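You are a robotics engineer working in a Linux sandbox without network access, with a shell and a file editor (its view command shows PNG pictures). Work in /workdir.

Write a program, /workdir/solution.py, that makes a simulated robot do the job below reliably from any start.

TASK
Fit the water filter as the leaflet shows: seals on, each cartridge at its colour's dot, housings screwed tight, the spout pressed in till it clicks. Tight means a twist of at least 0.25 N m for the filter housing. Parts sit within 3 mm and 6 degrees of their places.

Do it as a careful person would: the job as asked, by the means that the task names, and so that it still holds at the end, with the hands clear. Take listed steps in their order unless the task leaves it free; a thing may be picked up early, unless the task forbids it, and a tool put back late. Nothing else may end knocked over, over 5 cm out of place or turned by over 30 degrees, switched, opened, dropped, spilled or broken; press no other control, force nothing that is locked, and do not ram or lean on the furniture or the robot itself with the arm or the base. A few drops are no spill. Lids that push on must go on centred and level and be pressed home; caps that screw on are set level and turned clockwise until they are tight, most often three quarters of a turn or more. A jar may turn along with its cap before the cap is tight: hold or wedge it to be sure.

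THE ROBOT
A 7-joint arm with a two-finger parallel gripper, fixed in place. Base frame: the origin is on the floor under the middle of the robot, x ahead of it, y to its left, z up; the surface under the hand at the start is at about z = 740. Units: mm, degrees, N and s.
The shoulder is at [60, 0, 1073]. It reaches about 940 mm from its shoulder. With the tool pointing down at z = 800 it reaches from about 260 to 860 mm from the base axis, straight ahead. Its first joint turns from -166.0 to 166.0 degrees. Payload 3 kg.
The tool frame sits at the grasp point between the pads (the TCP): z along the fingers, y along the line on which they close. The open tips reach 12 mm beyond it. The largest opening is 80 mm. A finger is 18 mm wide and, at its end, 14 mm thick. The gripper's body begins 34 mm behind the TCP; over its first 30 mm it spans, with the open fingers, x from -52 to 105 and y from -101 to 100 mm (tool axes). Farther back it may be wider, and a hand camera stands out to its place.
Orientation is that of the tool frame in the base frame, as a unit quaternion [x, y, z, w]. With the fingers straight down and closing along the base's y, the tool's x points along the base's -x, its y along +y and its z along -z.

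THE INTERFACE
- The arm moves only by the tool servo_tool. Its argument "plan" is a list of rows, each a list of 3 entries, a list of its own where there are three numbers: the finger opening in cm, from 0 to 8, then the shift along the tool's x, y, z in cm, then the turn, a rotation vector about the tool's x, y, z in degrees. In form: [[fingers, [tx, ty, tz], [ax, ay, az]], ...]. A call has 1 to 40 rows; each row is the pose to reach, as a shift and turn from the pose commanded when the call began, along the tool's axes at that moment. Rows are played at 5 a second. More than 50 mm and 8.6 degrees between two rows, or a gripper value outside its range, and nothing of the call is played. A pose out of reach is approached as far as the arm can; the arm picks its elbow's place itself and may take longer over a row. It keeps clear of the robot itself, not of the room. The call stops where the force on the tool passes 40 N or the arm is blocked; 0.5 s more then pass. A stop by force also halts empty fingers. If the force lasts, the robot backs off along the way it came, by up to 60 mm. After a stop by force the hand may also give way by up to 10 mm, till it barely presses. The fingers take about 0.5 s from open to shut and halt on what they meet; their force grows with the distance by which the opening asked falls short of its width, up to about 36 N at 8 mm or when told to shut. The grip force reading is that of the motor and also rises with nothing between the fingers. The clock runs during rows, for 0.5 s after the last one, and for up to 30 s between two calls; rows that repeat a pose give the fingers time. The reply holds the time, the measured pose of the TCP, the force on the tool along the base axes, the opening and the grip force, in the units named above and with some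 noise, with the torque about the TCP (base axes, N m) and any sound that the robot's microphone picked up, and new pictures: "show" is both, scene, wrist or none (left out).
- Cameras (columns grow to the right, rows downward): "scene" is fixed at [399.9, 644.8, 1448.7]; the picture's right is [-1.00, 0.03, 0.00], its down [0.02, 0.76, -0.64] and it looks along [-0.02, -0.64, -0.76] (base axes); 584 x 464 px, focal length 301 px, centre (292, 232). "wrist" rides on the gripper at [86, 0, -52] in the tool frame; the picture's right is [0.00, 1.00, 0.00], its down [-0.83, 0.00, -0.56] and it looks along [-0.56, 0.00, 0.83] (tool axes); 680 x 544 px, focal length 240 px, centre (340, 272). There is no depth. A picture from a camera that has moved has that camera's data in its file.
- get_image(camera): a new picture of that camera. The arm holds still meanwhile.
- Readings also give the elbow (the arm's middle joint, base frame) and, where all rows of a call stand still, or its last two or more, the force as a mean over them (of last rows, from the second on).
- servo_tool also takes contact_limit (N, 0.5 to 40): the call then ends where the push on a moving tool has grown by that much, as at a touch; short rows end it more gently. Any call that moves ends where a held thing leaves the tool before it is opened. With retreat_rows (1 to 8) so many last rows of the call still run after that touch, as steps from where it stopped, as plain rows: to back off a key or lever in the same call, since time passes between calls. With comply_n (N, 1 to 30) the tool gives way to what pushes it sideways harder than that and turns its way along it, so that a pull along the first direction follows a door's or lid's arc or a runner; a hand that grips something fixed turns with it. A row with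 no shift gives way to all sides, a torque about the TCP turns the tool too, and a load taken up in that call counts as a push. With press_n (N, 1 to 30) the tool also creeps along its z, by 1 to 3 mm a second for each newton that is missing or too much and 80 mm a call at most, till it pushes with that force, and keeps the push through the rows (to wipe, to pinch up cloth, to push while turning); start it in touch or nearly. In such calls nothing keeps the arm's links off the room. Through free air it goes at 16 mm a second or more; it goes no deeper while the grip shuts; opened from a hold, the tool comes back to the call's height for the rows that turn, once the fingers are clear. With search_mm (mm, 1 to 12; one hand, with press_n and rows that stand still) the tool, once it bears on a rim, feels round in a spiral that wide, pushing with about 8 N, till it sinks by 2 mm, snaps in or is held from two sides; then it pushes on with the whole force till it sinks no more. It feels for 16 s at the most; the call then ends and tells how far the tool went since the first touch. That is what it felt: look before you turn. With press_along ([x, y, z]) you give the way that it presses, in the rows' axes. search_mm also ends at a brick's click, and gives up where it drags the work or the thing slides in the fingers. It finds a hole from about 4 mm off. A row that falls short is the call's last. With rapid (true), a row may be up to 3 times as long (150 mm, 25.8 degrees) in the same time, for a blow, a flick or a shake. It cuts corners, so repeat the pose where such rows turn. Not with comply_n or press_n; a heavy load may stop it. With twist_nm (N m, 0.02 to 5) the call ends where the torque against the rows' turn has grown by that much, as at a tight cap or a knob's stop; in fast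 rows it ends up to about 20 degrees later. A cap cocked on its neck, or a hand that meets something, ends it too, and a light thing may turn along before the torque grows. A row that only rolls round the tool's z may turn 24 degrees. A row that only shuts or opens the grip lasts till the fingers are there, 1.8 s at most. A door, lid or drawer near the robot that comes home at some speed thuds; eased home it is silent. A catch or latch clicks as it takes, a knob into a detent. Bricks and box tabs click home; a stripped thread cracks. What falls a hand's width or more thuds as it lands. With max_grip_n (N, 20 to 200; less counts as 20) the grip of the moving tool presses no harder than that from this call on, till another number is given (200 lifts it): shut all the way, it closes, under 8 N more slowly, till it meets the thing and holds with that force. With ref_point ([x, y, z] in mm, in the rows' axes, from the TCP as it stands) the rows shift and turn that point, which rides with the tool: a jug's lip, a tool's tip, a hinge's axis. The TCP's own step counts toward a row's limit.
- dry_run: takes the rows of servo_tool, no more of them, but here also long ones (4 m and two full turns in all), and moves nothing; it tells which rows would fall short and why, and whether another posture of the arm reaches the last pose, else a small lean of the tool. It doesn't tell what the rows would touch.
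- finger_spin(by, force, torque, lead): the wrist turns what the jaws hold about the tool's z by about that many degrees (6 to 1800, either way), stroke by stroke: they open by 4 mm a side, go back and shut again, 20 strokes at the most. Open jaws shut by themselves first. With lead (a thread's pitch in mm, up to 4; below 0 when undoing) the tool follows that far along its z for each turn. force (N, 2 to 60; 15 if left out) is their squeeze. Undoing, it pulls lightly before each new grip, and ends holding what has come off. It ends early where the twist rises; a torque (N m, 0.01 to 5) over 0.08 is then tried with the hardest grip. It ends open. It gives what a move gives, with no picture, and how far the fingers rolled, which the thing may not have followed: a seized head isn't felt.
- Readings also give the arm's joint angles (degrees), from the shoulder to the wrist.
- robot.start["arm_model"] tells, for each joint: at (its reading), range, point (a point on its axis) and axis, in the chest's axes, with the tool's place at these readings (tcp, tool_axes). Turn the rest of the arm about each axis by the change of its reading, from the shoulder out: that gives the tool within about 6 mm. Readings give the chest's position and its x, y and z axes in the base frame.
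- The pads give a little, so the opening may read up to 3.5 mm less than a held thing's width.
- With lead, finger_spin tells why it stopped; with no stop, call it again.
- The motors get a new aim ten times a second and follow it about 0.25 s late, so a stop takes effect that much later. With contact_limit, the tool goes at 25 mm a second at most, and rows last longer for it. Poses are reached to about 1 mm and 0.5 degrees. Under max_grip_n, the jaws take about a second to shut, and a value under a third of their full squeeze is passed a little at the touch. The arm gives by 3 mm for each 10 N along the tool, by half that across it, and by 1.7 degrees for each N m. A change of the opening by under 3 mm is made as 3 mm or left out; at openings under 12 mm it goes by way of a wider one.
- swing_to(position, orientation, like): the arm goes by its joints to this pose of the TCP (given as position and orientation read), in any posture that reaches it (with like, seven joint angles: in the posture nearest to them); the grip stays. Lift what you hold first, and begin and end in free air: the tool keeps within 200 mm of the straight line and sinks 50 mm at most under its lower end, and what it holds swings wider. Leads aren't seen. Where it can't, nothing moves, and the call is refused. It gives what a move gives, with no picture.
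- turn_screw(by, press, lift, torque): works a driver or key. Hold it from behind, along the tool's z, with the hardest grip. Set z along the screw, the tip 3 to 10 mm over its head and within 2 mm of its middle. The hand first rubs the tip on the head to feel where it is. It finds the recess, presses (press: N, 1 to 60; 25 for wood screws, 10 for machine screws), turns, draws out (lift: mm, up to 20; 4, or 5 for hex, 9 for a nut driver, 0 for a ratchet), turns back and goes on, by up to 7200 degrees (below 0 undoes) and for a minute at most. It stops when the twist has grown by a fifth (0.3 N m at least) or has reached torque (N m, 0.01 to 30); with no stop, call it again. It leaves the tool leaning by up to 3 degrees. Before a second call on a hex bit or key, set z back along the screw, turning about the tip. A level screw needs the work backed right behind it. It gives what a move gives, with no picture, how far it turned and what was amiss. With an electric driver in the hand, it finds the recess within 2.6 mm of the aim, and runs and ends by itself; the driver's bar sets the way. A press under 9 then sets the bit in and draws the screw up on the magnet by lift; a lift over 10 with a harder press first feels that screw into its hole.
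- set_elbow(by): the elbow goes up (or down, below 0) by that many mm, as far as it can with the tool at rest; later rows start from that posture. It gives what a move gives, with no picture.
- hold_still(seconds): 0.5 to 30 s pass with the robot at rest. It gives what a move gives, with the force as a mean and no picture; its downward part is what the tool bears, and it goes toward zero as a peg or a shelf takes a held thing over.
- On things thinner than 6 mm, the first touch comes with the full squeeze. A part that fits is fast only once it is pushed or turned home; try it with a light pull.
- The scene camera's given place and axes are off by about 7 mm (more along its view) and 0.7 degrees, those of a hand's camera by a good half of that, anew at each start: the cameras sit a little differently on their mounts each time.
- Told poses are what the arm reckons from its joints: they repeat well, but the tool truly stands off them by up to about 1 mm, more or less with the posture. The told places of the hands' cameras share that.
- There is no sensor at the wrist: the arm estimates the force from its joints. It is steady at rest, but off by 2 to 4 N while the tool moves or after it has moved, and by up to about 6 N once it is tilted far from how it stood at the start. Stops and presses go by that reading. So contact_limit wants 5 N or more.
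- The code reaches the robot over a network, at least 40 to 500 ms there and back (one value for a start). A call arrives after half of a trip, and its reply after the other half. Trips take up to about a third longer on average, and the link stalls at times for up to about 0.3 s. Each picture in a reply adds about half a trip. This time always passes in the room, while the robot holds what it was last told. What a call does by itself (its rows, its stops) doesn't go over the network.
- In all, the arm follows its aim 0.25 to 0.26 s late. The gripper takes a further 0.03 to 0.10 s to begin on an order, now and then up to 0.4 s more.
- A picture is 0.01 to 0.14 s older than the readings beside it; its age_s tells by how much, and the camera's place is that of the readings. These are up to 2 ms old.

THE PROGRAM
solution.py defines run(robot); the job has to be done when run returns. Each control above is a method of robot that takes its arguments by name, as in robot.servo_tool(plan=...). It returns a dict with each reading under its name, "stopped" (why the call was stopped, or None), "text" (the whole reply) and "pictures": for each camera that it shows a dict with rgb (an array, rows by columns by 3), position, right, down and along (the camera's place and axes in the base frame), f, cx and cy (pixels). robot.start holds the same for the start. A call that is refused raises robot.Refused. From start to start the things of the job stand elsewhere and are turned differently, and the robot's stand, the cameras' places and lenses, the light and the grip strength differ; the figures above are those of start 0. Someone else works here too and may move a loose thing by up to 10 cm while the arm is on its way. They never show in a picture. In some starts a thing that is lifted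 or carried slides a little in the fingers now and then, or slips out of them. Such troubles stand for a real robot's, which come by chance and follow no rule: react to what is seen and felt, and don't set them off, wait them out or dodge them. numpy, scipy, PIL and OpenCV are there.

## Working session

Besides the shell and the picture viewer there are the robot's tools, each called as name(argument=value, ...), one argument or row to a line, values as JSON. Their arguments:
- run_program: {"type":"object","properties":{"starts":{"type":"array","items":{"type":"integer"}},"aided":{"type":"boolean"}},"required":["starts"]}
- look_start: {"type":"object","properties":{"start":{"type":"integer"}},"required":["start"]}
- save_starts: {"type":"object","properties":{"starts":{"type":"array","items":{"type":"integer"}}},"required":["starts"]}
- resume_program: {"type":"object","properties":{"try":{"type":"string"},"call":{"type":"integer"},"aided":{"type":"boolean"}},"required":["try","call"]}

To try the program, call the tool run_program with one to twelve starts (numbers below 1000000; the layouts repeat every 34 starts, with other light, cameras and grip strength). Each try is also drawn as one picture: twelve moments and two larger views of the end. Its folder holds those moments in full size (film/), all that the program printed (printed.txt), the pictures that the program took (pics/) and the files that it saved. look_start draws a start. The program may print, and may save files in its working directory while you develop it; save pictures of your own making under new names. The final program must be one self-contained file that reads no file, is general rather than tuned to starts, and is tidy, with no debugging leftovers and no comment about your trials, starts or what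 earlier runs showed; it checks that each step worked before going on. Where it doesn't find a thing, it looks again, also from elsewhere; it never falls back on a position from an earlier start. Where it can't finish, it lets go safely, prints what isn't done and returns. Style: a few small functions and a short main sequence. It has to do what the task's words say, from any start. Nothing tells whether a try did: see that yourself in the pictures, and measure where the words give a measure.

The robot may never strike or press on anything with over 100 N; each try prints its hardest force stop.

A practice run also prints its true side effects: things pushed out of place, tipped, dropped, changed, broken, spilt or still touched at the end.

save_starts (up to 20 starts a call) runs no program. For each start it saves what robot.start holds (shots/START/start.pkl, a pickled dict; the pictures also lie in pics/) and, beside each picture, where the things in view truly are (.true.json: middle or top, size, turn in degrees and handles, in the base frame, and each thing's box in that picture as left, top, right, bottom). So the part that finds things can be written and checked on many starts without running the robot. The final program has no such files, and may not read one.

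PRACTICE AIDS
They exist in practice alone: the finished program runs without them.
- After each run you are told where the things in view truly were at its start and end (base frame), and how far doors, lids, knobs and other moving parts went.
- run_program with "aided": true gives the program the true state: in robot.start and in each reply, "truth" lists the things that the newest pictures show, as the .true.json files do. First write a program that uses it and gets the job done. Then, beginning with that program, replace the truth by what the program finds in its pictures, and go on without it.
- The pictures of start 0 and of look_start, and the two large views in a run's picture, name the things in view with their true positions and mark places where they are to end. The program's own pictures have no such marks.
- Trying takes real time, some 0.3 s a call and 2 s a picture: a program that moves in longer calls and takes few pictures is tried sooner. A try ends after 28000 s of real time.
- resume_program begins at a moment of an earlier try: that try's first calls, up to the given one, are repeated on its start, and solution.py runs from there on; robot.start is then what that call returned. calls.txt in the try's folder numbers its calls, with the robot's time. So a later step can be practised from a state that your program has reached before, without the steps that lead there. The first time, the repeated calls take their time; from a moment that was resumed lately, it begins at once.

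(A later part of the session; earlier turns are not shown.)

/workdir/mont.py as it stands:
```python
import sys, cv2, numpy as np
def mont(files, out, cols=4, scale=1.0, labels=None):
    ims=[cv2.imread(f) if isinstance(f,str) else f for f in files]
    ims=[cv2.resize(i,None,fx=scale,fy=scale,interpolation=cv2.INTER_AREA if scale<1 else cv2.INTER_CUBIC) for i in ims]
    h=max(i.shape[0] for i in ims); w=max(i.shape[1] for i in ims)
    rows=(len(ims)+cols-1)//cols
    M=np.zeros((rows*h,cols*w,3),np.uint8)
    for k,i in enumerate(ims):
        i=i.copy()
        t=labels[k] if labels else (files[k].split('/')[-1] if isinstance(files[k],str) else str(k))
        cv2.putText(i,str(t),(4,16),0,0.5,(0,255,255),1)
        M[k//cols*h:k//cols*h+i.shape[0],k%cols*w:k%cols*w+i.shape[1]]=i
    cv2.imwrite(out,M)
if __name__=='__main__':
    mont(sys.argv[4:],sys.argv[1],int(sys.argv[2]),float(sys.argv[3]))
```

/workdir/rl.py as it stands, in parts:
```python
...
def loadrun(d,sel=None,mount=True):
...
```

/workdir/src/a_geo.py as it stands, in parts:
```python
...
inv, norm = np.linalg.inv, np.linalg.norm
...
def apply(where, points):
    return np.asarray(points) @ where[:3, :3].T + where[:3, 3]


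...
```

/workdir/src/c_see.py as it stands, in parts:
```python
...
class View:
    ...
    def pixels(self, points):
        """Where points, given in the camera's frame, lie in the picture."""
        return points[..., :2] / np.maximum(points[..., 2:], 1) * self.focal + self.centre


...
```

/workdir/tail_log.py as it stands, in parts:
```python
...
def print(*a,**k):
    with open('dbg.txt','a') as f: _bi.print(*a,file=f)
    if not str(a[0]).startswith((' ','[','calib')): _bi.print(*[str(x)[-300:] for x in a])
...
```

run_program(
  starts=[4,6,12,14,16,30],
  aided=true,
)

```text
start 4: the program ran to its end; ended at 936 s after 444 calls; force stops 0; side effects: none; picture: runs/021_start4/film.png
truly, at the start (base frame, mm): black seal middle [513.0, -541.0, 754.0], turned -128.0 degrees; white cartridge middle [622.0, -276.0, 775.0], turned 60.0 degrees; black seal middle [464.0, -604.0, 754.0], turned -128.0 degrees; black cartridge middle [583.0, -447.0, 775.0], turned 50.0 degrees; black seal middle [415.0, -668.0, 754.0], turned -128.0 degrees; orange cartridge middle [389.0, -280.0, 775.0], turned 104.0 degrees; filter housing middle [116.0, -595.0, 767.0], turned -50.0 degrees; filter housing middle [118.0, -768.0, 767.0], turned -34.0 degrees; filter housing middle [205.0, -745.0, 790.0], turned -135.0 degrees; spout middle [307.0, -766.0, 818.0], turned -57.0 degrees; seal rest middle [464.0, -604.0, 746.0], turned -128.0 degrees
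truly, at the end (base frame, mm): white cartridge middle [433.0, -469.0, 821.0], turned 40.0 degrees; black seal middle [374.0, -528.0, 772.0], turned -115.0 degrees; black seal middle [313.0, -589.0, 772.0], turned -131.0 degrees; orange cartridge middle [313.0, -589.0, 821.0], turned 78.0 degrees; filter housing middle [373.0, -529.0, 825.0], turned -130.0 degrees; filter housing middle [313.0, -589.0, 825.0], turned -150.0 degrees; filter housing middle [433.0, -469.0, 825.0], turned -105.0 degrees; spout middle [307.0, -766.0, 818.0], turned -57.0 degrees; spout stand middle [332.0, -750.0, 754.0], turned -147.0 degrees; leaflet middle [551.0, -758.0, 873.0], turned -137.0 degrees; seal rest middle [467.0, -602.0, 746.0], turned -127.0 degrees
A try failed: the spout is not where it was
A try failed: the spout is not where it was
A try failed: the spout is not where it was
A try failed: the spout is not where it was
A try failed: the spout is not where it was
A try failed: the spout is not where it was
A try failed: the spout is not where it was
A try failed: the spout is not where it was
Not done: spout (too many tries failed)

start 6: the program ran to its end; ended at 836 s after 329 calls; force stops 0; side effects: none; picture: runs/021_start6/film.png
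truly, at the start (base frame, mm): black seal middle [757.0, 302.0, 754.0], turned -102.0 degrees; white cartridge middle [584.0, 498.0, 775.0], turned -155.0 degrees; black seal middle [740.0, 223.0, 754.0], turned -102.0 degrees; black cartridge middle [650.0, 447.0, 775.0], turned 179.0 degrees; black seal middle [724.0, 145.0, 754.0], turned -102.0 degrees; orange cartridge middle [575.0, 337.0, 775.0], turned 25.0 degrees; filter housing middle [557.0, -144.0, 767.0], turned -14.0 degrees; filter housing middle [676.0, -221.0, 767.0], turned 76.0 degrees; filter housing middle [688.0, -94.0, 790.0], turned -92.0 degrees; spout middle [752.0, -34.0, 818.0], turned 11.0 degrees
truly, at the end (base frame, mm): white cartridge middle [638.0, 275.0, 821.0], turned -172.0 degrees; black seal middle [638.0, 274.0, 772.0], turned -88.0 degrees; black cartridge middle [638.0, 190.0, 821.0], turned 161.0 degrees; black seal middle [637.0, 190.0, 772.0], turned -110.0 degrees; orange cartridge middle [638.0, 105.0, 821.0], turned 16.0 degrees; filter housing middle [638.0, 190.0, 825.0], turned -53.0 degrees; filter housing middle [638.0, 105.0, 825.0], turned -37.0 degrees; filter housing middle [638.0, 275.0, 825.0], turned -68.0 degrees; spout middle [610.0, 35.0, 841.0], turned -90.0 degrees; spout stand middle [747.0, -5.0, 754.0], turned -80.0 degrees; seal rest middle [740.0, 223.0, 746.0], turned -102.0 degrees; leaflet middle [917.0, 176.0, 873.0], turned -92.0 degrees

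start 12: the program ran to its end; ended at 955 s after 442 calls; force stops 0; side effects: none; picture: runs/021_start12/film.png
truly, at the start (base frame, mm): black seal middle [760.0, 366.0, 754.0], turned -90.0 degrees; white cartridge middle [541.0, 451.0, 775.0], turned -14.0 degrees; black seal middle [760.0, 286.0, 754.0], turned -90.0 degrees; black cartridge middle [660.0, 387.0, 775.0], turned -112.0 degrees; black seal middle [761.0, 206.0, 754.0], turned -90.0 degrees; orange cartridge middle [468.0, 280.0, 775.0], turned -77.0 degrees; filter housing middle [461.0, 110.0, 767.0], turned -15.0 degrees; filter housing middle [584.0, -211.0, 767.0], turned 171.0 degrees; filter housing middle [707.0, -93.0, 767.0], turned 90.0 degrees; spout middle [723.0, 9.0, 818.0], turned -13.0 degrees
truly, at the end (base frame, mm): white cartridge middle [638.0, 276.0, 821.0], turned -22.0 degrees; black seal middle [637.0, 276.0, 772.0], turned -90.0 degrees; black cartridge middle [638.0, 190.0, 821.0], turned -125.0 degrees; black seal middle [637.0, 190.0, 772.0], turned -90.0 degrees; orange cartridge middle [638.0, 105.0, 821.0], turned -113.0 degrees; filter housing middle [638.0, 275.0, 825.0], turned -39.0 degrees; filter housing middle [638.0, 190.0, 825.0], turned -51.0 degrees; filter housing middle [638.0, 105.0, 825.0], turned -62.0 degrees; spout middle [610.0, 36.0, 841.0], turned -91.0 degrees; spout stand middle [729.0, 38.0, 754.0], turned -103.0 degrees; leaflet middle [918.0, 37.0, 873.0], turned -87.0 degrees; seal rest middle [760.0, 286.0, 746.0], turned -90.0 degrees
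A try failed: stopped in row 1: the force on the tool changed by as much as was asked; the commanded pose now lies on the row's line, as far along as the tool got
A try failed: stopped in row 1: the force on the tool changed by as much as was asked; the commanded pose now lies on the row's line, as far along as the tool got
A try failed: stopped in row 1: the force on the tool changed by as much as was asked; the commanded pose now lies on the row's line, as far along as the tool got

start 14: the program ran to its end; ended at 1040 s after 508 calls; force stops 0; side effects: none; picture: runs/021_start14/film.png
truly, at the start (base frame, mm): black seal middle [816.0, 239.0, 754.0], turned -102.0 degrees; white cartridge middle [591.0, 458.0, 775.0], turned 31.0 degrees; black seal middle [799.0, 161.0, 754.0], turned -102.0 degrees; black cartridge middle [807.0, 360.0, 775.0], turned 54.0 degrees; black seal middle [782.0, 83.0, 754.0], turned -102.0 degrees; orange cartridge middle [633.0, 288.0, 775.0], turned 162.0 degrees; filter housing middle [570.0, 14.0, 767.0], turned -81.0 degrees; filter housing middle [597.0, -190.0, 767.0], turned 89.0 degrees; filter housing middle [745.0, -184.0, 767.0], turned 17.0 degrees; spout middle [772.0, -58.0, 818.0], turned 1.0 degrees
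truly, at the end (base frame, mm): black seal middle [688.0, 56.0, 772.0], turned -119.0 degrees; white cartridge middle [688.0, 225.0, 821.0], turned 18.0 degrees; black seal middle [688.0, 225.0, 772.0], turned -107.0 degrees; black cartridge middle [688.0, 140.0, 821.0], turned 29.0 degrees; black seal middle [688.0, 140.0, 772.0], turned -104.0 degrees; orange cartridge middle [688.0, 55.0, 821.0], turned 150.0 degrees; filter housing middle [570.0, 14.0, 767.0], turned -81.0 degrees; filter housing middle [688.0, 140.0, 825.0], turned 119.0 degrees; filter housing middle [688.0, 55.0, 825.0], turned -59.0 degrees; spout middle [772.0, -58.0, 818.0], turned 1.0 degrees
A try failed: the white cartridge does not go down to its place
A try failed: the grip on the housing reads 0.0 mm
A try failed: there is no way to take the housing
A try failed: there is no way to take the housing
A try failed: there is no way to take the housing
A try failed: there is no way to take the housing
A try failed: there is no way to take the housing
A try failed: there is no way to take the housing
A try failed: there is no way to take the housing
Not done: housings, spout (too many tries failed)

start 16: the program ran to its end; ended at 818 s after 368 calls; force stops 0; side effects: none; picture: runs/021_start16/film.png
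truly, at the start (base frame, mm): black seal middle [730.0, 261.0, 754.0], turned -94.0 degrees; white cartridge middle [736.0, 451.0, 775.0], turned -121.0 degrees; black seal middle [725.0, 181.0, 754.0], turned -94.0 degrees; black cartridge middle [740.0, 348.0, 775.0], turned -122.0 degrees; black seal middle [719.0, 102.0, 754.0], turned -94.0 degrees; orange cartridge middle [493.0, 193.0, 775.0], turned 145.0 degrees; filter housing middle [473.0, -165.0, 767.0], turned -95.0 degrees; filter housing middle [725.0, -350.0, 767.0], turned -172.0 degrees; filter housing middle [716.0, -248.0, 767.0], turned -180.0 degrees; spout middle [755.0, -123.0, 818.0], turned -3.0 degrees; seal rest middle [725.0, 181.0, 746.0], turned -94.0 degrees
truly, at the end (base frame, mm): white cartridge middle [638.0, 175.0, 821.0], turned -135.0 degrees; black seal middle [638.0, 174.0, 772.0], turned -89.0 degrees; black cartridge middle [638.0, 90.0, 821.0], turned -135.0 degrees; black seal middle [638.0, 90.0, 772.0], turned -88.0 degrees; orange cartridge middle [638.0, 5.0, 821.0], turned 116.0 degrees; filter housing middle [638.0, 175.0, 825.0], turned -60.0 degrees; filter housing middle [638.0, 5.0, 825.0], turned -162.0 degrees; filter housing middle [638.0, 90.0, 825.0], turned -91.0 degrees; spout middle [610.0, -65.0, 841.0], turned -90.0 degrees; spout stand middle [757.0, -93.0, 754.0], turned -93.0 degrees; leaflet middle [919.0, 15.0, 873.0], turned -91.0 degrees; seal rest middle [724.0, 181.0, 746.0], turned -94.0 degrees
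A try failed: the housing is not where it was
A try failed: the housing is not where it was

start 30: the program ran to its end; ended at 1246 s after 532 calls; force stops 0; side effects: none; picture: runs/021_start30/film.png
truly, at the start (base frame, mm): black seal middle [39.0, 803.0, 754.0], turned -9.0 degrees; white cartridge middle [-119.0, 635.0, 775.0], turned 90.0 degrees; black seal middle [118.0, 792.0, 754.0], turned -9.0 degrees; black cartridge middle [-51.0, 750.0, 775.0], turned 124.0 degrees; black seal middle [197.0, 780.0, 754.0], turned -9.0 degrees; orange cartridge middle [32.0, 598.0, 775.0], turned -26.0 degrees; filter housing middle [376.0, 446.0, 767.0], turned 94.0 degrees; filter housing middle [488.0, 618.0, 767.0], turned 116.0 degrees; filter housing middle [468.0, 735.0, 790.0], turned 9.0 degrees; spout middle [354.0, 793.0, 818.0], turned 88.0 degrees
truly, at the end (base frame, mm): black seal middle [244.0, 689.0, 772.0], turned -27.0 degrees; white cartridge middle [75.0, 688.0, 821.0], turned 79.0 degrees; black seal middle [160.0, 688.0, 772.0], turned -19.0 degrees; orange cartridge middle [246.0, 688.0, 821.0], turned -46.0 degrees; filter housing middle [160.0, 688.0, 825.0], turned 41.0 degrees; filter housing middle [245.0, 688.0, 825.0], turned 20.0 degrees; filter housing middle [75.0, 688.0, 825.0], turned 39.0 degrees; spout middle [354.0, 793.0, 818.0], turned 88.0 degrees; spout stand middle [324.0, 793.0, 754.0], turned -2.0 degrees; seal rest middle [130.0, 791.0, 746.0], turned -8.0 degrees; leaflet middle [148.0, 977.0, 873.0], turned 1.0 degrees
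A try failed: stopped in row 3: the held thing left the tool; the commanded pose is now the measured one
A try failed: the housing is not where it was
A try failed: the spout is not where it was
A try failed: the spout is not where it was
A try failed: the spout is not where it was
A try failed: the spout is not where it was
REFUSED swing_to it found no way there; nothing moved
A try failed: it found no way there; nothing moved
A try failed: the spout is not where it was
A try failed: the spout is not where it was
A try failed: the spout is not where it was
Not done: spout (too many tries failed)
```

```bash
cd /workdir && cat plan12.txt | cut -c1-260; echo; grep -n "spout" -A0 runs/021_start4/dbg.txt | head -30 | cut -c1-200
```

```text
0 |whi 0 0/0/52 0/0/50 |bla 0 0/0/38 0/0/42 |ora 0 0/0/50 0/0/50 |hou 86 46/0/122 45/0/111 |hou 0 0/0/51 0/0/50 |hou 57 46/0/293 45/0/114 |hou 0 0/0/39 0/0/42 |hou 12 1/0/2 1/0/74 |hou 54 36/0/66 54/0/115 |hou 0 0/0/55 0/0/50 26s
1 |whi 0 0/0/50 0/0/43 |bla 0 0/0/50 0/0/51 |ora 0 0/0/46 0/0/44 |hou 75 36/0/25 54/0/115 |hou 0 0/0/40 0/0/43 |hou 57 36/0/301 54/0/114 |hou 0 0/0/54 0/0/51 |hou 7 1/0/29 1/0/105 |hou 57 46/0/294 45/0/111 |hou 0 0/0/51 0/0/44 28s
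2 |whi 8 0/0/17 0/0/27 |bla 37 30/0/6 30/0/78 |ora 1 0/0/79 0/0/70 |hou 0 0/0/36 0/0/42 |hou 105 36/0/88 54/0/118 |hou 0 0/0/43 0/0/48 |hou 4 1/0/116 1/0/70 |hou 54 36/0/66 54/0/120 |hou 0 0/0/45 0/0/40 18s
3 |whi 0 0/0/43 0/0/42 |bla 21 15/0/353 15/0/3 |ora 0 0/0/45 0/0/40 |hou 5 1/0/165 1/0/110 |hou 104 36/0/295 54/0/123 |hou 0 0/0/48 0/0/42 |hou 42 1/0/86 1/0/74 |hou 52 46/0/67 45/0/103 |hou 0 0/0/43 0/0/48 |hou 7 1/0/15 1/0/105 |hou 57 46/0/294 45/0/112 |hou 
4 |whi 0 0/0/56 0/0/51 |bla 0 0/0/41 0/0/44 |ora 0 0/0/55 0/0/52 |hou 0 0/0/49 0/0/51 |hou 3 1/0/35 1/0/70 |hou 54 36/0/66 54/0/117 |hou 0 0/0/57 0/0/59 |hou 3 1/0/52 1/0/70 |hou 54 36/0/66 54/0/112 |hou 1 0/0/67 0/0/67 49s
5 |whi 0 0/0/48 0/0/49 |bla 0 0/0/35 0/0/41 |ora 0 0/0/56 0/0/49 |hou 71 36/0/63 54/0/117 |hou 0 0/0/42 0/0/49 |hou 4 1/0/68 1/0/70 |hou 54 36/0/66 54/0/112 |hou 0 0/0/37 0/0/41 |hou 5 1/0/14 1/0/74 |hou 53 36/0/67 54/0/120 |hou 0 0/0/45 0/0/49 27s
6 |whi 0 0/0/46 0/0/49 |bla 0 0/0/38 0/0/41 |ora 3 0/0/297 0/0/304 |hou 0 0/0/39 0/0/34 |hou 5 1/0/2 1/0/65 |hou 54 46/0/65 45/0/108 |hou 0 0/0/48 0/0/41 |hou 3 1/0/92 1/0/66 |hou 54 36/0/66 54/0/121 |hou 0 0/0/46 0/0/49 24s
7 |whi 0 0/0/47 0/0/50 |bla 4 0/0/43 0/0/42 |ora 1 0/0/14 0/0/35 |hou 8 1/0/187 1/0/75 |hou 61 36/0/66 54/0/113 |hou 0 0/0/53 0/0/50 |hou 8 1/0/10 1/0/106 |hou 57 46/0/294 45/0/105 |hou 0 0/0/45 0/0/42 |hou 20 13/0/175 13/0/106 |hou 57 46/0/294 45/0/107 |hou 0
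8 |whi 0 0/0/43 0/0/49 |bla 0 0/0/38 0/0/42 |ora 0 0/0/46 0/0/49 |hou 56 46/0/307 45/0/104 |hou 0 0/0/44 0/0/49 |hou 6 1/0/37 1/0/110 |hou 57 46/0/294 45/0/107 |hou 0 0/0/47 0/0/42 |hou 4 1/0/105 1/0/66 |hou 54 36/0/66 54/0/115 |hou 0 0/0/55 0/0/49 27s
9 |whi 0 0/0/38 0/0/42 |bla 6 0/0/80 0/0/79 |ora 1 0/0/22 0/0/26 |hou 0 0/0/47 0/0/42 |hou 7 1/0/181 1/0/70 |hou 54 46/0/66 45/0/111 |hou 0 0/0/51 0/0/49 |hou 6 1/0/164 1/0/75 |hou 54 46/0/66 45/0/110 |hou 0 0/0/35 0/0/41 28s
10 |whi 0 0/0/49 0/0/49 |bla 0 0/0/58 0/0/57 |ora 1 0/0/63 0/0/65 |hou 86 36/0/229 54/0/113 |hou 0 0/0/53 0/0/49 |hou 72 36/0/345 54/0/114 |hou 0 0/0/39 0/0/42 |hou 5 1/0/153 1/0/114 |hou 57 46/0/294 45/0/109 |hou 0 0/0/49 0/0/50 17s
11 |whi 0 0/0/43 0/0/42 |bla 19 0/0/82 0/0/78 |ora 0 0/0/43 0/0/40 |hou 15 15/0/44 15/0/42 |hou 56 46/0/329 45/0/112 |hou 0 0/0/52 0/0/48 !!there is no way  !!there is no way  !!there is no way  !!there is no way  !!there is no way  54s
12 |whi 0 0/0/47 0/0/49 |bla 1 0/0/87 0/0/86 |ora 0 0/0/56 0/0/49 |hou 5 1/0/150 1/0/110 |hou 73 36/0/294 54/0/113 |hou 0 0/0/53 0/0/49 |hou 3 1/0/102 1/0/74 |hou 54 46/0/66 45/0/112 |hou 0 0/0/37 0/0/41 |hou 7 1/0/12 1/0/106 |hou 57 46/0/294 45/0/108 |hou 0 0
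13 |whi 79 44/0/161 44/0/72 |bla 52 38/0/2 38/0/94 |ora 0 0/0/39 0/0/41 |hou 90 36/0/57 54/0/127 |hou 0 0/0/37 0/0/42 |hou 75 36/0/242 54/0/111 |hou 0 0/0/51 0/0/49 |hou 73 36/0/235 54/0/109 |hou 0 0/0/34 0/0/41 18s
14 |whi 0 0/0/34 0/0/40 |bla 20 15/0/4 15/0/2 |ora 10 0/0/288 0/0/295 |hou 64 36/0/105 54/0/114 |hou 0 0/0/39 0/0/40 |hou 50 1/0/93 1/0/105 |hou 57 46/0/294 45/0/111 |hou 0 0/0/51 0/0/47 |hou 4 1/0/34 1/0/74 |hou 54 46/0/66 45/0/110 |hou 0 0/0/35 0/0/40 38s
15 |whi 0 0/0/36 0/0/38 |bla 0 0/0/39 0/0/46 |ora 0 0/0/43 0/0/39 |hou 6 1/0/32 1/0/106 |hou 64 36/0/294 54/0/114 |hou 0 0/0/39 0/0/38 |hou 54 46/0/44 45/0/110 |hou 0 0/0/50 0/0/46 |hou 67 36/0/143 54/0/111 |hou 0 0/0/51 0/0/54 23s
16 |whi 16 15/0/11 15/0/13 |bla 0 0/0/48 0/0/51 |ora 0 0/0/51 0/0/44 |hou 57 36/0/291 54/0/119 |hou 0 0/0/44 0/0/43 |hou 85 36/0/202 54/0/205 |hou 0 0/0/55 0/0/51 |hou 7 1/0/36 1/0/110 |hou 57 46/0/293 45/0/114 |hou 0 0/0/39 0/0/44 21s
17 |whi 16 15/0/15 15/0/10 |bla 35 30/0/82 30/0/347 |ora 0 0/0/37 0/0/40 |hou 3 1/0/54 1/0/74 |hou 101 36/0/66 54/0/115 |hou 0 0/0/40 0/0/40 |hou 33 1/0/11 1/0/74 |hou 54 46/0/66 45/0/112 |hou 0 0/0/52 0/0/47 |hou 2 1/0/66 1/0/66 |hou 54 46/0/66 45/0/108 |hou 
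18 |whi 0 0/0/45 0/0/43 |bla 19 15/0/190 15/0/171 |ora 1 0/0/33 0/0/29 |hou 57 36/0/299 54/0/123 |hou 0 0/0/48 0/0/43 |hou 6 1/0/30 1/0/105 |hou 57 46/0/294 45/0/115 |hou 0 0/0/55 0/0/51 |hou 29 1/0/147 1/0/106 |hou 57 46/0/293 45/0/115 |hou 0 0/0/40 0/0/44 33
19 |whi 1 0/0/17 0/0/19 |bla 0 0/0/35 0/0/41 |ora 2 0/0/347 0/0/349 |hou 1 0/0/99 0/0/94 |hou 86 36/0/234 54/0/115 |hou 0 0/0/40 0/0/41 |hou 7 1/0/29 1/0/106 |hou 57 46/0/294 45/0/115 |hou 0 0/0/55 0/0/49 19s
20 |whi 0 0/0/42 0/0/50 |bla 24 15/0/300 15/0/342 |ora 0 0/0/57 0/0/50 |hou 2 0/0/112 0/0/110 |hou 99 36/0/8 54/0/137 |hou 0 0/0/47 0/0/42 |hou 76 36/0/121 54/0/114 |hou 0 0/0/54 0/0/50 8s
21 |whi 0 0/0/56 0/0/49 |bla 0 0/0/37 0/0/42 |ora 0 0/0/43 0/0/50 |hou 0 0/0/46 0/0/49 |hou 5 1/0/68 1/0/110 |hou 68 36/0/6 54/0/116 |hou 0 0/0/41 0/0/42 |hou 57 46/0/293 45/0/106 |hou 0 0/0/46 0/0/50 25s
22 |whi 0 0/0/51 0/0/50 |bla 0 0/0/38 0/0/42 |ora 0 0/0/51 0/0/50 |hou 74 46/0/101 45/0/112 |hou 0 0/0/52 0/0/50 |hou 54 36/0/68 54/0/117 |hou 0 0/0/42 0/0/42 |hou 6 1/0/43 1/0/113 |hou 57 46/0/293 45/0/106 |hou 0 0/0/46 0/0/50 24s
23 |whi 0 0/0/44 0/0/42 |bla 37 30/0/5 30/0/78 |ora 0 0/0/40 0/0/40 |hou 3 1/0/96 1/0/110 |hou 80 36/0/294 54/0/125 |hou 0 0/0/35 0/0/42 |hou 6 1/0/31 1/0/105 |hou 57 46/0/294 45/0/116 |hou 0 0/0/41 0/0/48 |hou 5 1/0/357 1/0/66 |hou 54 46/0/66 45/0/111 |hou 0 
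24 |whi 0 0/0/43 0/0/49 |bla 0 0/0/36 0/0/42 |ora 0 0/0/54 0/0/50 |hou 67 36/0/94 54/0/119 |hou 0 0/0/44 0/0/49 |hou 57 46/0/286 45/0/113 |hou 0 0/0/38 0/0/42 !!there is no way  !!there is no way  !!there is no way  !!there is no way  !!there is no way  55s
25 |whi 0 0/0/34 0/0/39 |bla 19 14/0/185 15/0/179 |ora 0 0/0/56 0/0/51 |hou 4 1/0/139 1/0/106 |hou 57 46/0/294 45/0/119 |hou 0 0/0/44 0/0/39 |hou 6 1/0/161 1/0/70 |hou 54 36/0/66 54/0/118 |hou 0 0/0/43 0/0/44 |hou 2 1/0/82 1/0/70 |hou 104 36/0/66 54/0/118 |hou
26 |whi 32 30/0/18 30/0/24 |bla 58 37/0/172 37/0/300 |ora 0 0/0/57 0/0/51 |hou 0 0/0/38 0/0/39 |hou 57 36/0/311 54/0/118 |hou 0 0/0/43 0/0/45 |hou 6 1/0/159 1/0/75 |hou 55 46/0/66 45/0/119 |hou 1 0/0/59 0/0/51 30s
27 |whi 0 0/0/41 0/0/41 |bla 16 15/0/5 15/0/2 |ora 2 0/0/337 0/0/340 |hou 0 0/0/35 0/0/41 |hou 56 46/0/14 45/0/118 |hou 0 0/0/43 0/0/47 |hou 3 1/0/92 1/0/66 |hou 54 36/0/66 54/0/112 |hou 0 0/0/37 0/0/40 24s
28 |whi 0 0/0/48 0/0/49 |bla 3 0/0/38 0/0/41 |ora 1 0/0/348 0/0/349 |hou 0 0/0/42 0/0/49 |hou 92 36/0/117 54/0/122 |hou 0 0/0/47 0/0/41 !!there is no way  !!there is no way  !!there is no way  !!there is no way  !!there is no way  79s
29 |whi 39 30/0/142 30/0/94 |bla 5 0/0/43 0/0/42 |ora 0 0/0/46 0/0/50 |hou 57 46/0/275 45/0/101 |hou 0 0/0/56 0/0/49 |hou 7 1/0/34 1/0/110 |hou 57 46/0/293 45/0/105 |hou 0 0/0/45 0/0/42 |hou 54 46/0/45 45/0/110 |hou 0 0/0/50 0/0/50 41s
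30 |whi 0 0/0/44 0/0/46 |bla 1 0/0/7 0/0/8 |ora 2 0/0/342 0/0/345 |hou 35 30/0/14 30/0/31 |hou 54 46/0/37 45/0/117 |hou 0 0/0/57 0/0/53 |hou 2 1/0/58 1/0/66 |hou 54 36/0/66 54/0/118 |hou 0 0/0/58 0/0/60 25s
31 |whi 0 0/0/46 0/0/42 |bla 64 37/0/175 37/0/303 |ora 0 0/0/42 0/0/40 |hou 75 36/0/55 54/0/107 |hou 0 0/0/47 0/0/42 |hou 36 1/0/74 1/0/110 |hou 55 36/0/35 54/0/118 |hou 0 0/0/43 0/0/48 |hou 57 46/0/293 45/0/112 |hou 0 0/0/37 0/0/40 22s
32 |whi 0 0/0/43 0/0/50 |bla 15 15/0/28 15/0/27 |ora 0 0/0/55 0/0/50 |hou 67 36/0/280 54/0/123 |hou 0 0/0/48 0/0/50 |hou 80 36/0/203 54/0/167 |hou 0 0/0/47 0/0/42 |hou 7 1/0/28 1/0/105 |hou 57 46/0/294 45/0/107 |hou 0 0/0/47 0/0/50 19s
33 |whi 0 0/0/42 0/0/38 |bla 0 0/0/41 0/0/46 |ora 1 0/0/6 0/0/9 |hou 5 1/0/165 1/0/115 |hou 57 46/0/295 45/0/117 |hou 0 0/0/42 0/0/38 |hou 3 1/0/98 1/0/110 |hou 57 46/0/294 45/0/114 |hou 0 0/0/39 0/0/46 |hou 64 36/0/116 54/0/119 |hou 0 0/0/59 0/0/54 26s

2:   spout in stand [np.float32(0.51)]
--
122:[295] spout
--
124:   spout 0.43
125:   take spout [ 331.27 -748.93  747.  ] moved [0.25 0.41 0.  ] T[-42.9 -40.1   0.4] tilt 1/1 yaw 162.0
126:A try failed: the spout is not where it was
127:   spout in stand [np.float32(0.45)]
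128:[316] spout
--
130:   spout 0.37
131:   take spout [ 331.46 -748.95  747.  ] moved [0.26 0.42 0.  ] T[-43.2 -39.9   0.4] tilt 1/1 yaw 162.4
132:A try failed: the spout is not where it was
133:   spout in stand [np.float32(0.42)]
134:[336] spout
--
136:   spout 0.36
137:   take spout [ 331.54 -749.09  747.  ] moved [-0.73 -0.34  0.  ] T[-43.3 -39.8   0.4] tilt 1/1 yaw 162.3
138:A try failed: the spout is not where it was
139:   spout in stand [np.float32(0.35)]
140:[356] spout
--
142:   spout 0.37
143:   take spout [ 331.29 -749.1   747.  ] moved [0.19 0.26 0.  ] T[-42.6 -40.1   0.4] tilt 1/1 yaw 161.3
144:A try failed: the spout is not where it was
145:   spout in stand [np.float32(0.38)]
146:[376] spout
--
148:   spout 0.36
149:   take spout [ 331.48 -748.97  747.  ] moved [-0.21  0.19  0.  ] T[-43.2 -40.    0.4] tilt 1/1 yaw 162.2
```

```bash
cd /workdir && grep -n "spout" runs/021_start30/dbg.txt | head -24 | cut -c1-200; echo; grep -n -B4 -A2 "try failed" runs/021_start12/dbg.txt | cut -c1-200
```

```text
2:   spout in stand [np.float32(0.6)]
81:   spout in stand [np.float32(0.61)]
94:   spout in stand [np.float32(0.54)]
142:[390] spout
144:   spout 0.44
145:   take spout [323.26 792.97 747.  ] moved [-0.39  0.11  0.  ] T[60.3  0.9  0.4] tilt 1/1 yaw 176.3
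146:A try failed: the spout is not where it was
147:   spout in stand [np.float32(0.61)]
148:[411] spout
150:   spout 0.42
151:   take spout [323.37 792.77 747.  ] moved [-0.52  0.27  0.  ] T[60.2  0.8  0.4] tilt 1/1 yaw 176.9
152:A try failed: the spout is not where it was
153:   spout in stand [np.float32(0.49)]
154:[431] spout
156:   spout 0.42
157:   take spout [323.52 792.76 747.  ] moved [-0.32 -0.04  0.  ] T[60.1  0.9  0.4] tilt 1/1 yaw 176.8
158:A try failed: the spout is not where it was
159:   spout in stand [np.float32(0.36)]
160:[451] spout
162:   spout 0.41
163:   take spout [323.47 792.92 747.  ] moved [-0.27  0.07  0.  ] T[60.1  0.8  0.4] tilt 1/1 yaw 176.5
164:A try failed: the spout is not where it was
167:   spout in stand [np.float32(0.46)]
168:[483] spout

97-   choose hou 3 1/0/95 1/0/67
98-   support 0.77
99-   take housing [707.31 -93.07 767.2 ] moved [ 0.55 -0.56  0.  ] T[-0.3  0.1 -0.2] tilt 91/91
100-   #231 servo_tool [707.  -52.1 841.7] 79.8 stopped in row 1: the force on the tool changed by as much as was asked; the commanded pos 
101:A try failed: stopped in row 1: the force on the tool changed by as much as was asked; the commanded pose now lies on the row's line, as far along as the tool got
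102-   spout in stand [np.float32(0.13)]
103-[248] housing
--
109-   choose hou 3 1/0/95 1/0/67
110-   support 0.78
111-   take housing [707.28 -92.76 767.2 ] moved [ 0.4  -0.01  0.  ] T[-0.3 -0.2 -0.2] tilt 91/91
112-   #252 servo_tool [709.3 -54.5 841.1] 79.8 stopped in row 1: the force on the tool changed by as much as was asked; the commanded pos 
113:A try failed: stopped in row 1: the force on the tool changed by as much as was asked; the commanded pose now lies on the row's line, as far along as the tool got
114-   spout in stand [np.float32(0.19)]
115-[269] housing
--
121-   choose hou 3 1/0/95 1/0/67
122-   support 0.8
123-   take housing [707.35 -92.76 767.2 ] moved [ 0.32 -0.23  0.  ] T[-0.4 -0.2 -0.2] tilt 91/91
124-   #273 servo_tool [708.5 -52.5 842.1] 79.8 stopped in row 1: the force on the tool changed by as much as was asked; the commanded pos 
125:A try failed: stopped in row 1: the force on the tool changed by as much as was asked; the commanded pose now lies on the row's line, as far along as the tool got
126-   spout in stand [np.float32(0.28)]
127-[290] housing
```

```bash
cd /workdir && cat rl.py && cat t43.py && ls runs/021_start4/pics | head -5; ls runs/021_start4/pics | wc -l; grep -n "spout" runs/021_start12/dbg.txt | head
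```

```text
"""dev: load a run's views"""
import glob,time,sys,pickle,json,os
exec(''.join(open(f).read() for f in sorted(glob.glob('/workdir/src/*.py'))))
import dev
from mont import mont
np.set_printoptions(precision=2,suppress=True,linewidth=170)
def toolof(e): return nudge(e['position'],Rotation.from_quat(e['orientation']).as_rotvec(degrees=True))
def loadrun(d,sel=None,mount=True):
    L=pickle.load(open(d+'/log.pkl','rb')); fs=[f for f in sorted(glob.glob(d+'/pics/*_wrist.png')) if not f.endswith('/000_wrist.png')]
    es=[(n+1,e) for n,e in enumerate(L['log']) if 'wrist' in e['pictures']]; V=[]
    fs=fs[len(fs)-len(es):]
    for k,((n,e),f) in enumerate(zip(es,fs)):
        if sel is not None and not sel(k,n,len(es)): continue
        p=dict(e['pictures']['wrist']); p['rgb']=cv2.imread(f)[:,:,::-1].copy()
        v=View(p,toolof(e),e['width']); v.truth=e.get('truth'); v.n=n; v.file=f
        if mount and 'mount' in L['state']: v.remount(L['state']['mount'])
        V.append(v)
    return L,V
def draw(v,items,s=1,gain=1.3,box=None):
    x0,y0,x1,y1=box or (0,0,680,544)
    im=cv2.resize(np.clip(v.rgb[:,:,::-1]*gain*(.7+.3*v.free[...,None]),0,255).astype(np.uint8)[y0:y1,x0:x1],None,fx=s,fy=s,interpolation=cv2.INTER_CUBIC if s>1 else cv2.INTER_AREA)
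    for shape,w in items:
        for P,t in shape.pieces:
            h=cv2.convexHull(((v.pixels(apply(inv(v.camera)@w,P))-(x0,y0))*s-.5).astype(np.float32))
            cv2.polylines(im,[np.round(h*16).astype(np.int32)],True,(0,0,255),1,cv2.LINE_AA,4)
    return im
from t10 import *
L,V=loadrun('runs/019_start5',lambda k,n,N:k>=N-6 or n in (544,551) or 16<=n<=26)
for name,W in (('first',V[:6]),('last',V[-6:])):
    b=Bench.__new__(Bench); H=L['state']['head']; b.head=Thing(HEAD,H); b.edges=table_edges(W,H); b.leaflet=Thing(LEAFLET, next(search(W, LEAFLET, H @ nudge((0, 240, 0)), 160))[1]); b.fitted=[]
    t0=time.time(); b.update(W); print(time.time()-t0)
    for p in b.of(SPOUT):
        print(apply(p.pose,(28,0,70.5)),lean_of(p.pose),bearing(p.pose[:3,2]))
        if name=='last':
            print(locate(W,SPOUT,p.pose)[1])
            for v in V[6:8]:
                w,s=locate([v],SPOUT,p.pose,any_edge=.3); print(apply(w,(28,0,70.5)),s,lean_of(w),bearing(w[:3,2]))
                w,s=locate([v],SPOUT,nudge((-40,-90,0))@p.pose,any_edge=.3); print('absent',s)
000_scene.json
000_scene.png
000_wrist.json
000_wrist.png
002_wrist.json
210
2:   spout in stand [np.float32(0.15)]
102:   spout in stand [np.float32(0.13)]
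114:   spout in stand [np.float32(0.19)]
126:   spout in stand [np.float32(0.28)]
185:[413] spout
187:   spout 0.67
188:   take spout [728.49  38.05 747.  ] moved [-0.18 -0.34  0.  ] T[ 0.8 -0.1  0.4] tilt 1/1 yaw 0.3
```

```bash
cd /workdir && cat > t44.py <<'E'
from rl import *
def crop(v,c,r=90,s=2):
    p=v.pixels(apply(inv(v.camera),c)); k=r*240/np.linalg.norm(c-v.camera[:3,3])
    M=np.array([[130/k,0,130-p[0]*130/k],[0,130/k,130-p[1]*130/k]])
    return cv2.warpAffine(np.clip(v.rgb[:,:,::-1]*1.3,0,255).astype(np.uint8),M,(260,260),flags=cv2.INTER_CUBIC)
rows=[]
for d,c,nn in (('runs/021_start12',(729,38,820),413),('runs/021_start4',(332,-750,820),295),('runs/021_start30',(324,793,820),390)):
    L,V=loadrun(d)
    k0=[k for k,v in enumerate(V) if v.n>nn][0]
    W=[v for v in V if v.n<30][:13][-6:]
    print([v.n for v in W],V[k0].n)
    rows.append(np.hstack([crop(v,np.array(c,float),110) for v in W+[V[k0]]]))
cv2.imwrite('v/a.png',np.vstack(rows))
E
export OMP_NUM_THREADS=1 OPENBLAS_NUM_THREADS=1; timeout 550 python t44.py
```

```text
[16, 18, 20, 22, 24, 26] 417
[16, 18, 20, 22, 24, 26] 299
[16, 18, 20, 22, 24, 26] 394
```

View /workdir/v/a.png

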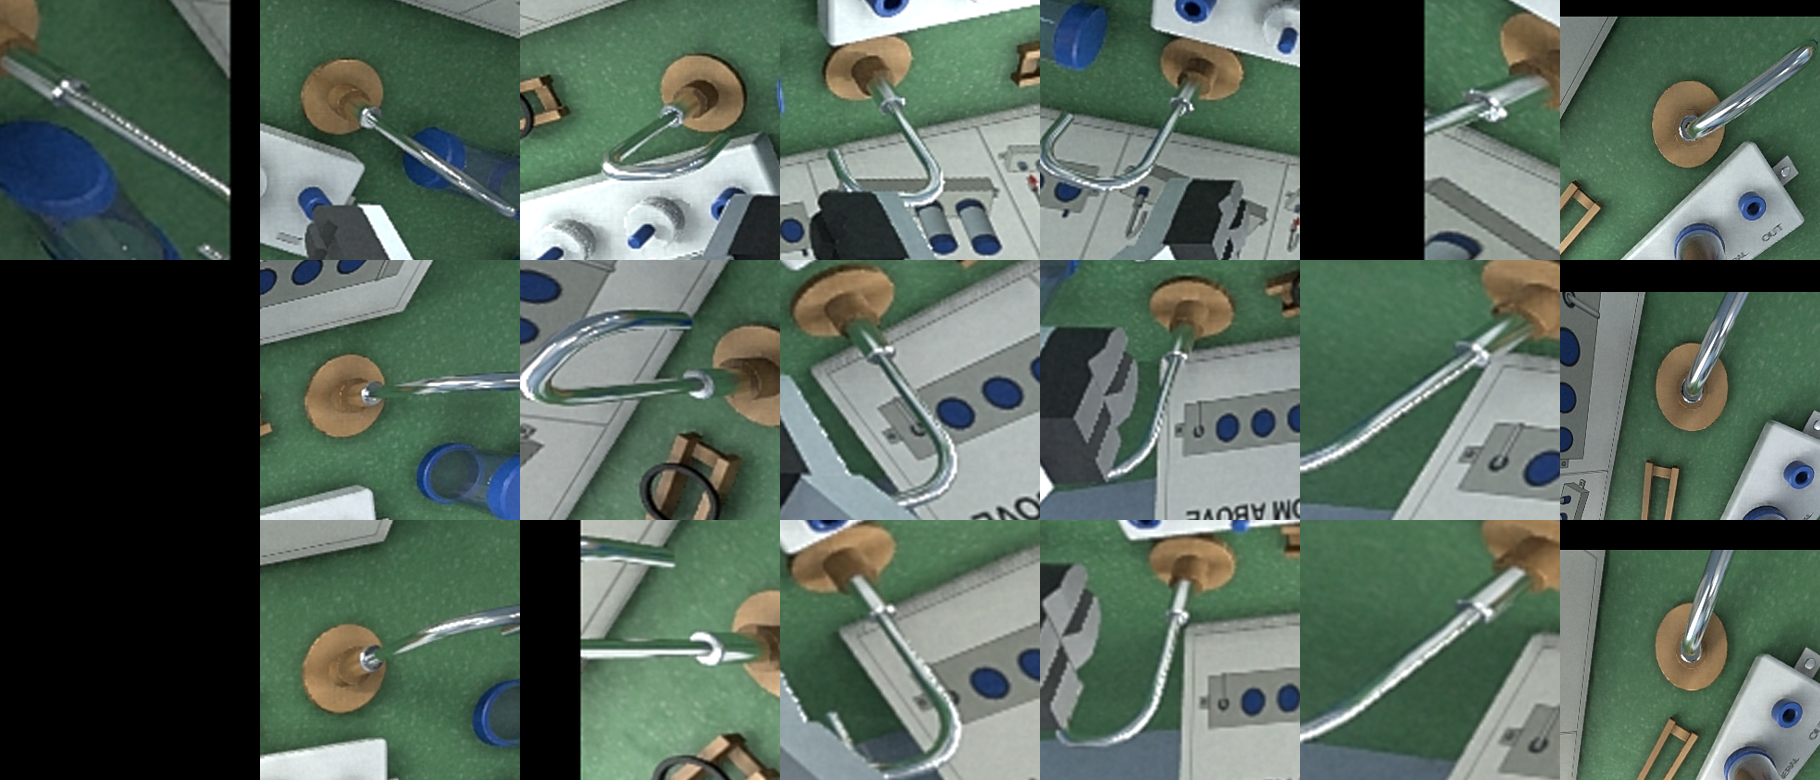

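```bash
cd /workdir && grep -n -v "carry at\|support" runs/021_start14/dbg.txt | sed -n 18,62p | cut -c1-175; grep -n -B3 "try failed" runs/021_start16/dbg.txt | cut -c1-170;  grep -n -B3 "try failed" runs/021_start30/dbg.txt | head -10| cut -c1-170
```

```text
22:[82] seal
23:   choose sea 2 0/0/117 0/0/112
25:   take seal [816.09 239.14 754.  ] moved [0.82 0.54 0.  ] T[-0.1  0.9  0. ] tilt 0/0
27:   #93 servo_tool [667.2  44.8 799.5] 5.4 stopped in row 11: the force on the tool changed by as much as was asked; the commanded po 
28:   lowered [ 0.89  0.22 -0.1 ] [-0.8, -0.5, 2.1] T[-1.2  0.5  0.2] tilt 0/0
29:   inspect seal [ 0.5   0.26 -0.11] 1.9 0.72 T[-0.3  0.7  0. ] tilt 0/0
30:[97] white cartridge
31:   choose whi 0 0/0/44 0/0/40
33:   take white cartridge [592.62 458.23 775.  ] moved [0.26 0.1  0.  ] T[-1.6 -0.2  0. ] tilt 0/0
35:   held [ 0.87  0.13 -7.92  0.32  2.85  0.1 ] 0.66 T[ 0.7  1.6 -7.9] tilt 0/3
36:   #117 servo_tool [689.6 226.2 865.9] 34.8 stopped in row 2: the force on the tool changed by as much as was asked; the commanded pos 
37:   lowered [ 0.69 -0.05 27.87] [-0.8, 0.1, 0.8] T[ 1.   1.7 -7.9] tilt 2/0
38:   held [-2.26 -0.27  3.75  0.14  2.49  0.07] 0.56 T[ 0.4  0.5 -3.8] tilt 2/2
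39:   #123 servo_tool [687.4 222.8 846.1] 34.8 stopped in row 9: the force on the tool changed by as much as was asked; the commanded pos 
40:   lowered [0.98 0.41 4.54] [-0.7, -0.5, 0.9] T[-0.2 -0.1 -3.5] tilt 3/0
41:   held [ 1.18 -0.01  4.87 -0.21 -1.96  0.03] 0.89 T[-0.3  0.5  1.2] tilt 3/2
42:   #129 servo_tool [689.  226.2 862.7] 34.8 stopped in row 2: the force on the tool changed by as much as was asked; the commanded pos 
43:   lowered [ 0.14 -0.43 16.21] [-1.2, -0.9, -0.4] T[-1.5 -0.6  0.8] tilt 1/0
44:   held [-1.36 -0.12 -3.65  0.09  5.19  0.25] 0.63 T[-0.7  0.4 -3.1] tilt 1/5
45:   #135 servo_tool [685.9 225.1 865.6] 34.8 stopped in row 2: the force on the tool changed by as much as was asked; the commanded pos 
46:   lowered [ 0.29 -0.15 22.91] [-2.4, -0.2, 1.4] T[-0.9  0.7 -2.9] tilt 4/0
47:   held [ 1.12 -0.12  3.09 -0.34 -3.1   0.1 ] 0.84 T[-0.7  0.1  0.9] tilt 4/3
48:   #139 servo_tool [689.  224.7 862.7] 34.8 stopped in row 2: the force on the tool changed by as much as was asked; the commanded pos 
49:   lowered [-0.39  0.65 16.83] [-1.8, -0.9, -0.2] T[-0.5 -0.   0.2] tilt 1/0
50:   held [-0.01  0.23  0.08 -0.04  0.58  0.05] 0.82 T[-0.2  0.1  1. ] tilt 1/1
51:   #145 servo_tool [686.1 221.7 864.2] 34.8 stopped in row 2: the force on the tool changed by as much as was asked; the commanded pos 
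52:   lowered [ 0.23  0.27 18.25] [0.3, 0.4, -0.7] T[-0.6  0.7  0.7] tilt 2/0
53:   held [  3.71  -0.3    8.73   0.2  -11.8   -0.08] 0.52 T[-2.  -1.1  9.2] tilt 2/12
54:   #151 servo_tool [689.4 228.5 864.9] 34.8 stopped in row 2: the force on the tool changed by as much as was asked; the commanded pos 
55:   lowered [-0.4   0.1  18.95] [-2.2, -0.2, 1.9] T[0.1 0.1 1. ] tilt 2/0
56:A try failed: the white cartridge does not go down to its place
58:   held [ 0.92 -0.58 -0.39  0.21 -1.47 -0.2 ] 0.91 T[-0.6  0.2  0.6] tilt 1/1
59:   lowered [ 0.51  1.14 -0.94] [-1.9, -1.9, 5.1] T[-1.1  0.6  0.9] tilt 0/0
60:   spout in stand [np.float32(0.4)]
61:[175] black cartridge
62:   choose bla 19 15/0/0 15/0/2
64:   take black cartridge [806.61 359.8  775.  ] moved [ 0.56 -0.02  0.  ] T[0.4 0.2 0. ] tilt 0/0
66:   held [ 0.68 -0.38  5.34  0.04 -5.03  0.08] 0.61 T[-2.4  0.4  5.4] tilt 0/5
67:   #194 servo_tool [687.5 141.  866. ] 34.2 stopped in row 2: the force on the tool changed by as much as was asked; the commanded pos 
68:   lowered [-0.32  0.41 14.83] [-2.1, 1.7, 2.1] T[-2.   0.1  6.2] tilt 5/0
69:   held [-0.44  0.06 -1.18 -0.1   0.86  0.09] 0.66 T[-1.7  0.4  4.5] tilt 5/1
70:   #200 servo_tool [686.8 139.7 866. ] 34.2 stopped in row 3: the force on the tool changed by as much as was asked; the commanded pos 
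71:   lowered [ 1.08 -0.25 16.07] [-1.5, 0.5, 1.1] T[-1.6 -0.5  4.9] tilt 5/0
72:   held [ 0.32 -0.07  0.34  0.04  0.39  0.03] 0.66 T[-1.7  0.4  4.8] tilt 5/0
73:   lowered [-0.29 -0.22 -3.93] [-1.4, -0.5, 1.6] T[-1.2  0.3  4.9] tilt 3/1
105-   choose hou 58 36/0/126 54/0/113
106-   support 0.08
107-   take housing [ 720.57 -349.57  767.2 ] moved [-2.55  0.37  0.  ] T[-33.6  -7.4  -0.2] tilt 91/91
108:A try failed: the housing is not where it was
--
118-   choose hou 0 0/0/40 0/0/45
119-   support 0.06
120-   take housing [ 582.39 -243.94  790.  ] moved [-4.57 -1.64  0.  ] T[58.6 33.9  0. ] tilt 0/0
121:A try failed: the housing is not where it was
77-   take housing [450.68 429.18 790.  ] moved [ 0.77 -0.11  0.  ] T[0.3 0.8 0. ] tilt 0/0
78-   carry at 950
79-   #228 servo_tool [417.8 477.9 952.8] 0.0 stopped in row 3: the held thing left the tool; the commanded pose is now the measured one thud
80:A try failed: stopped in row 3: the held thing left the tool; the commanded pose is now the measured one
--
90-   choose hou 0 0/0/44 0/0/45
91-   support 0.08
92-   take housing [458.44 424.99 790.  ] moved [-2.3   5.78  0.  ] T[-35.4  28.  -23. ] tilt 91/180
93:A try failed: the housing is not where it was
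--
```

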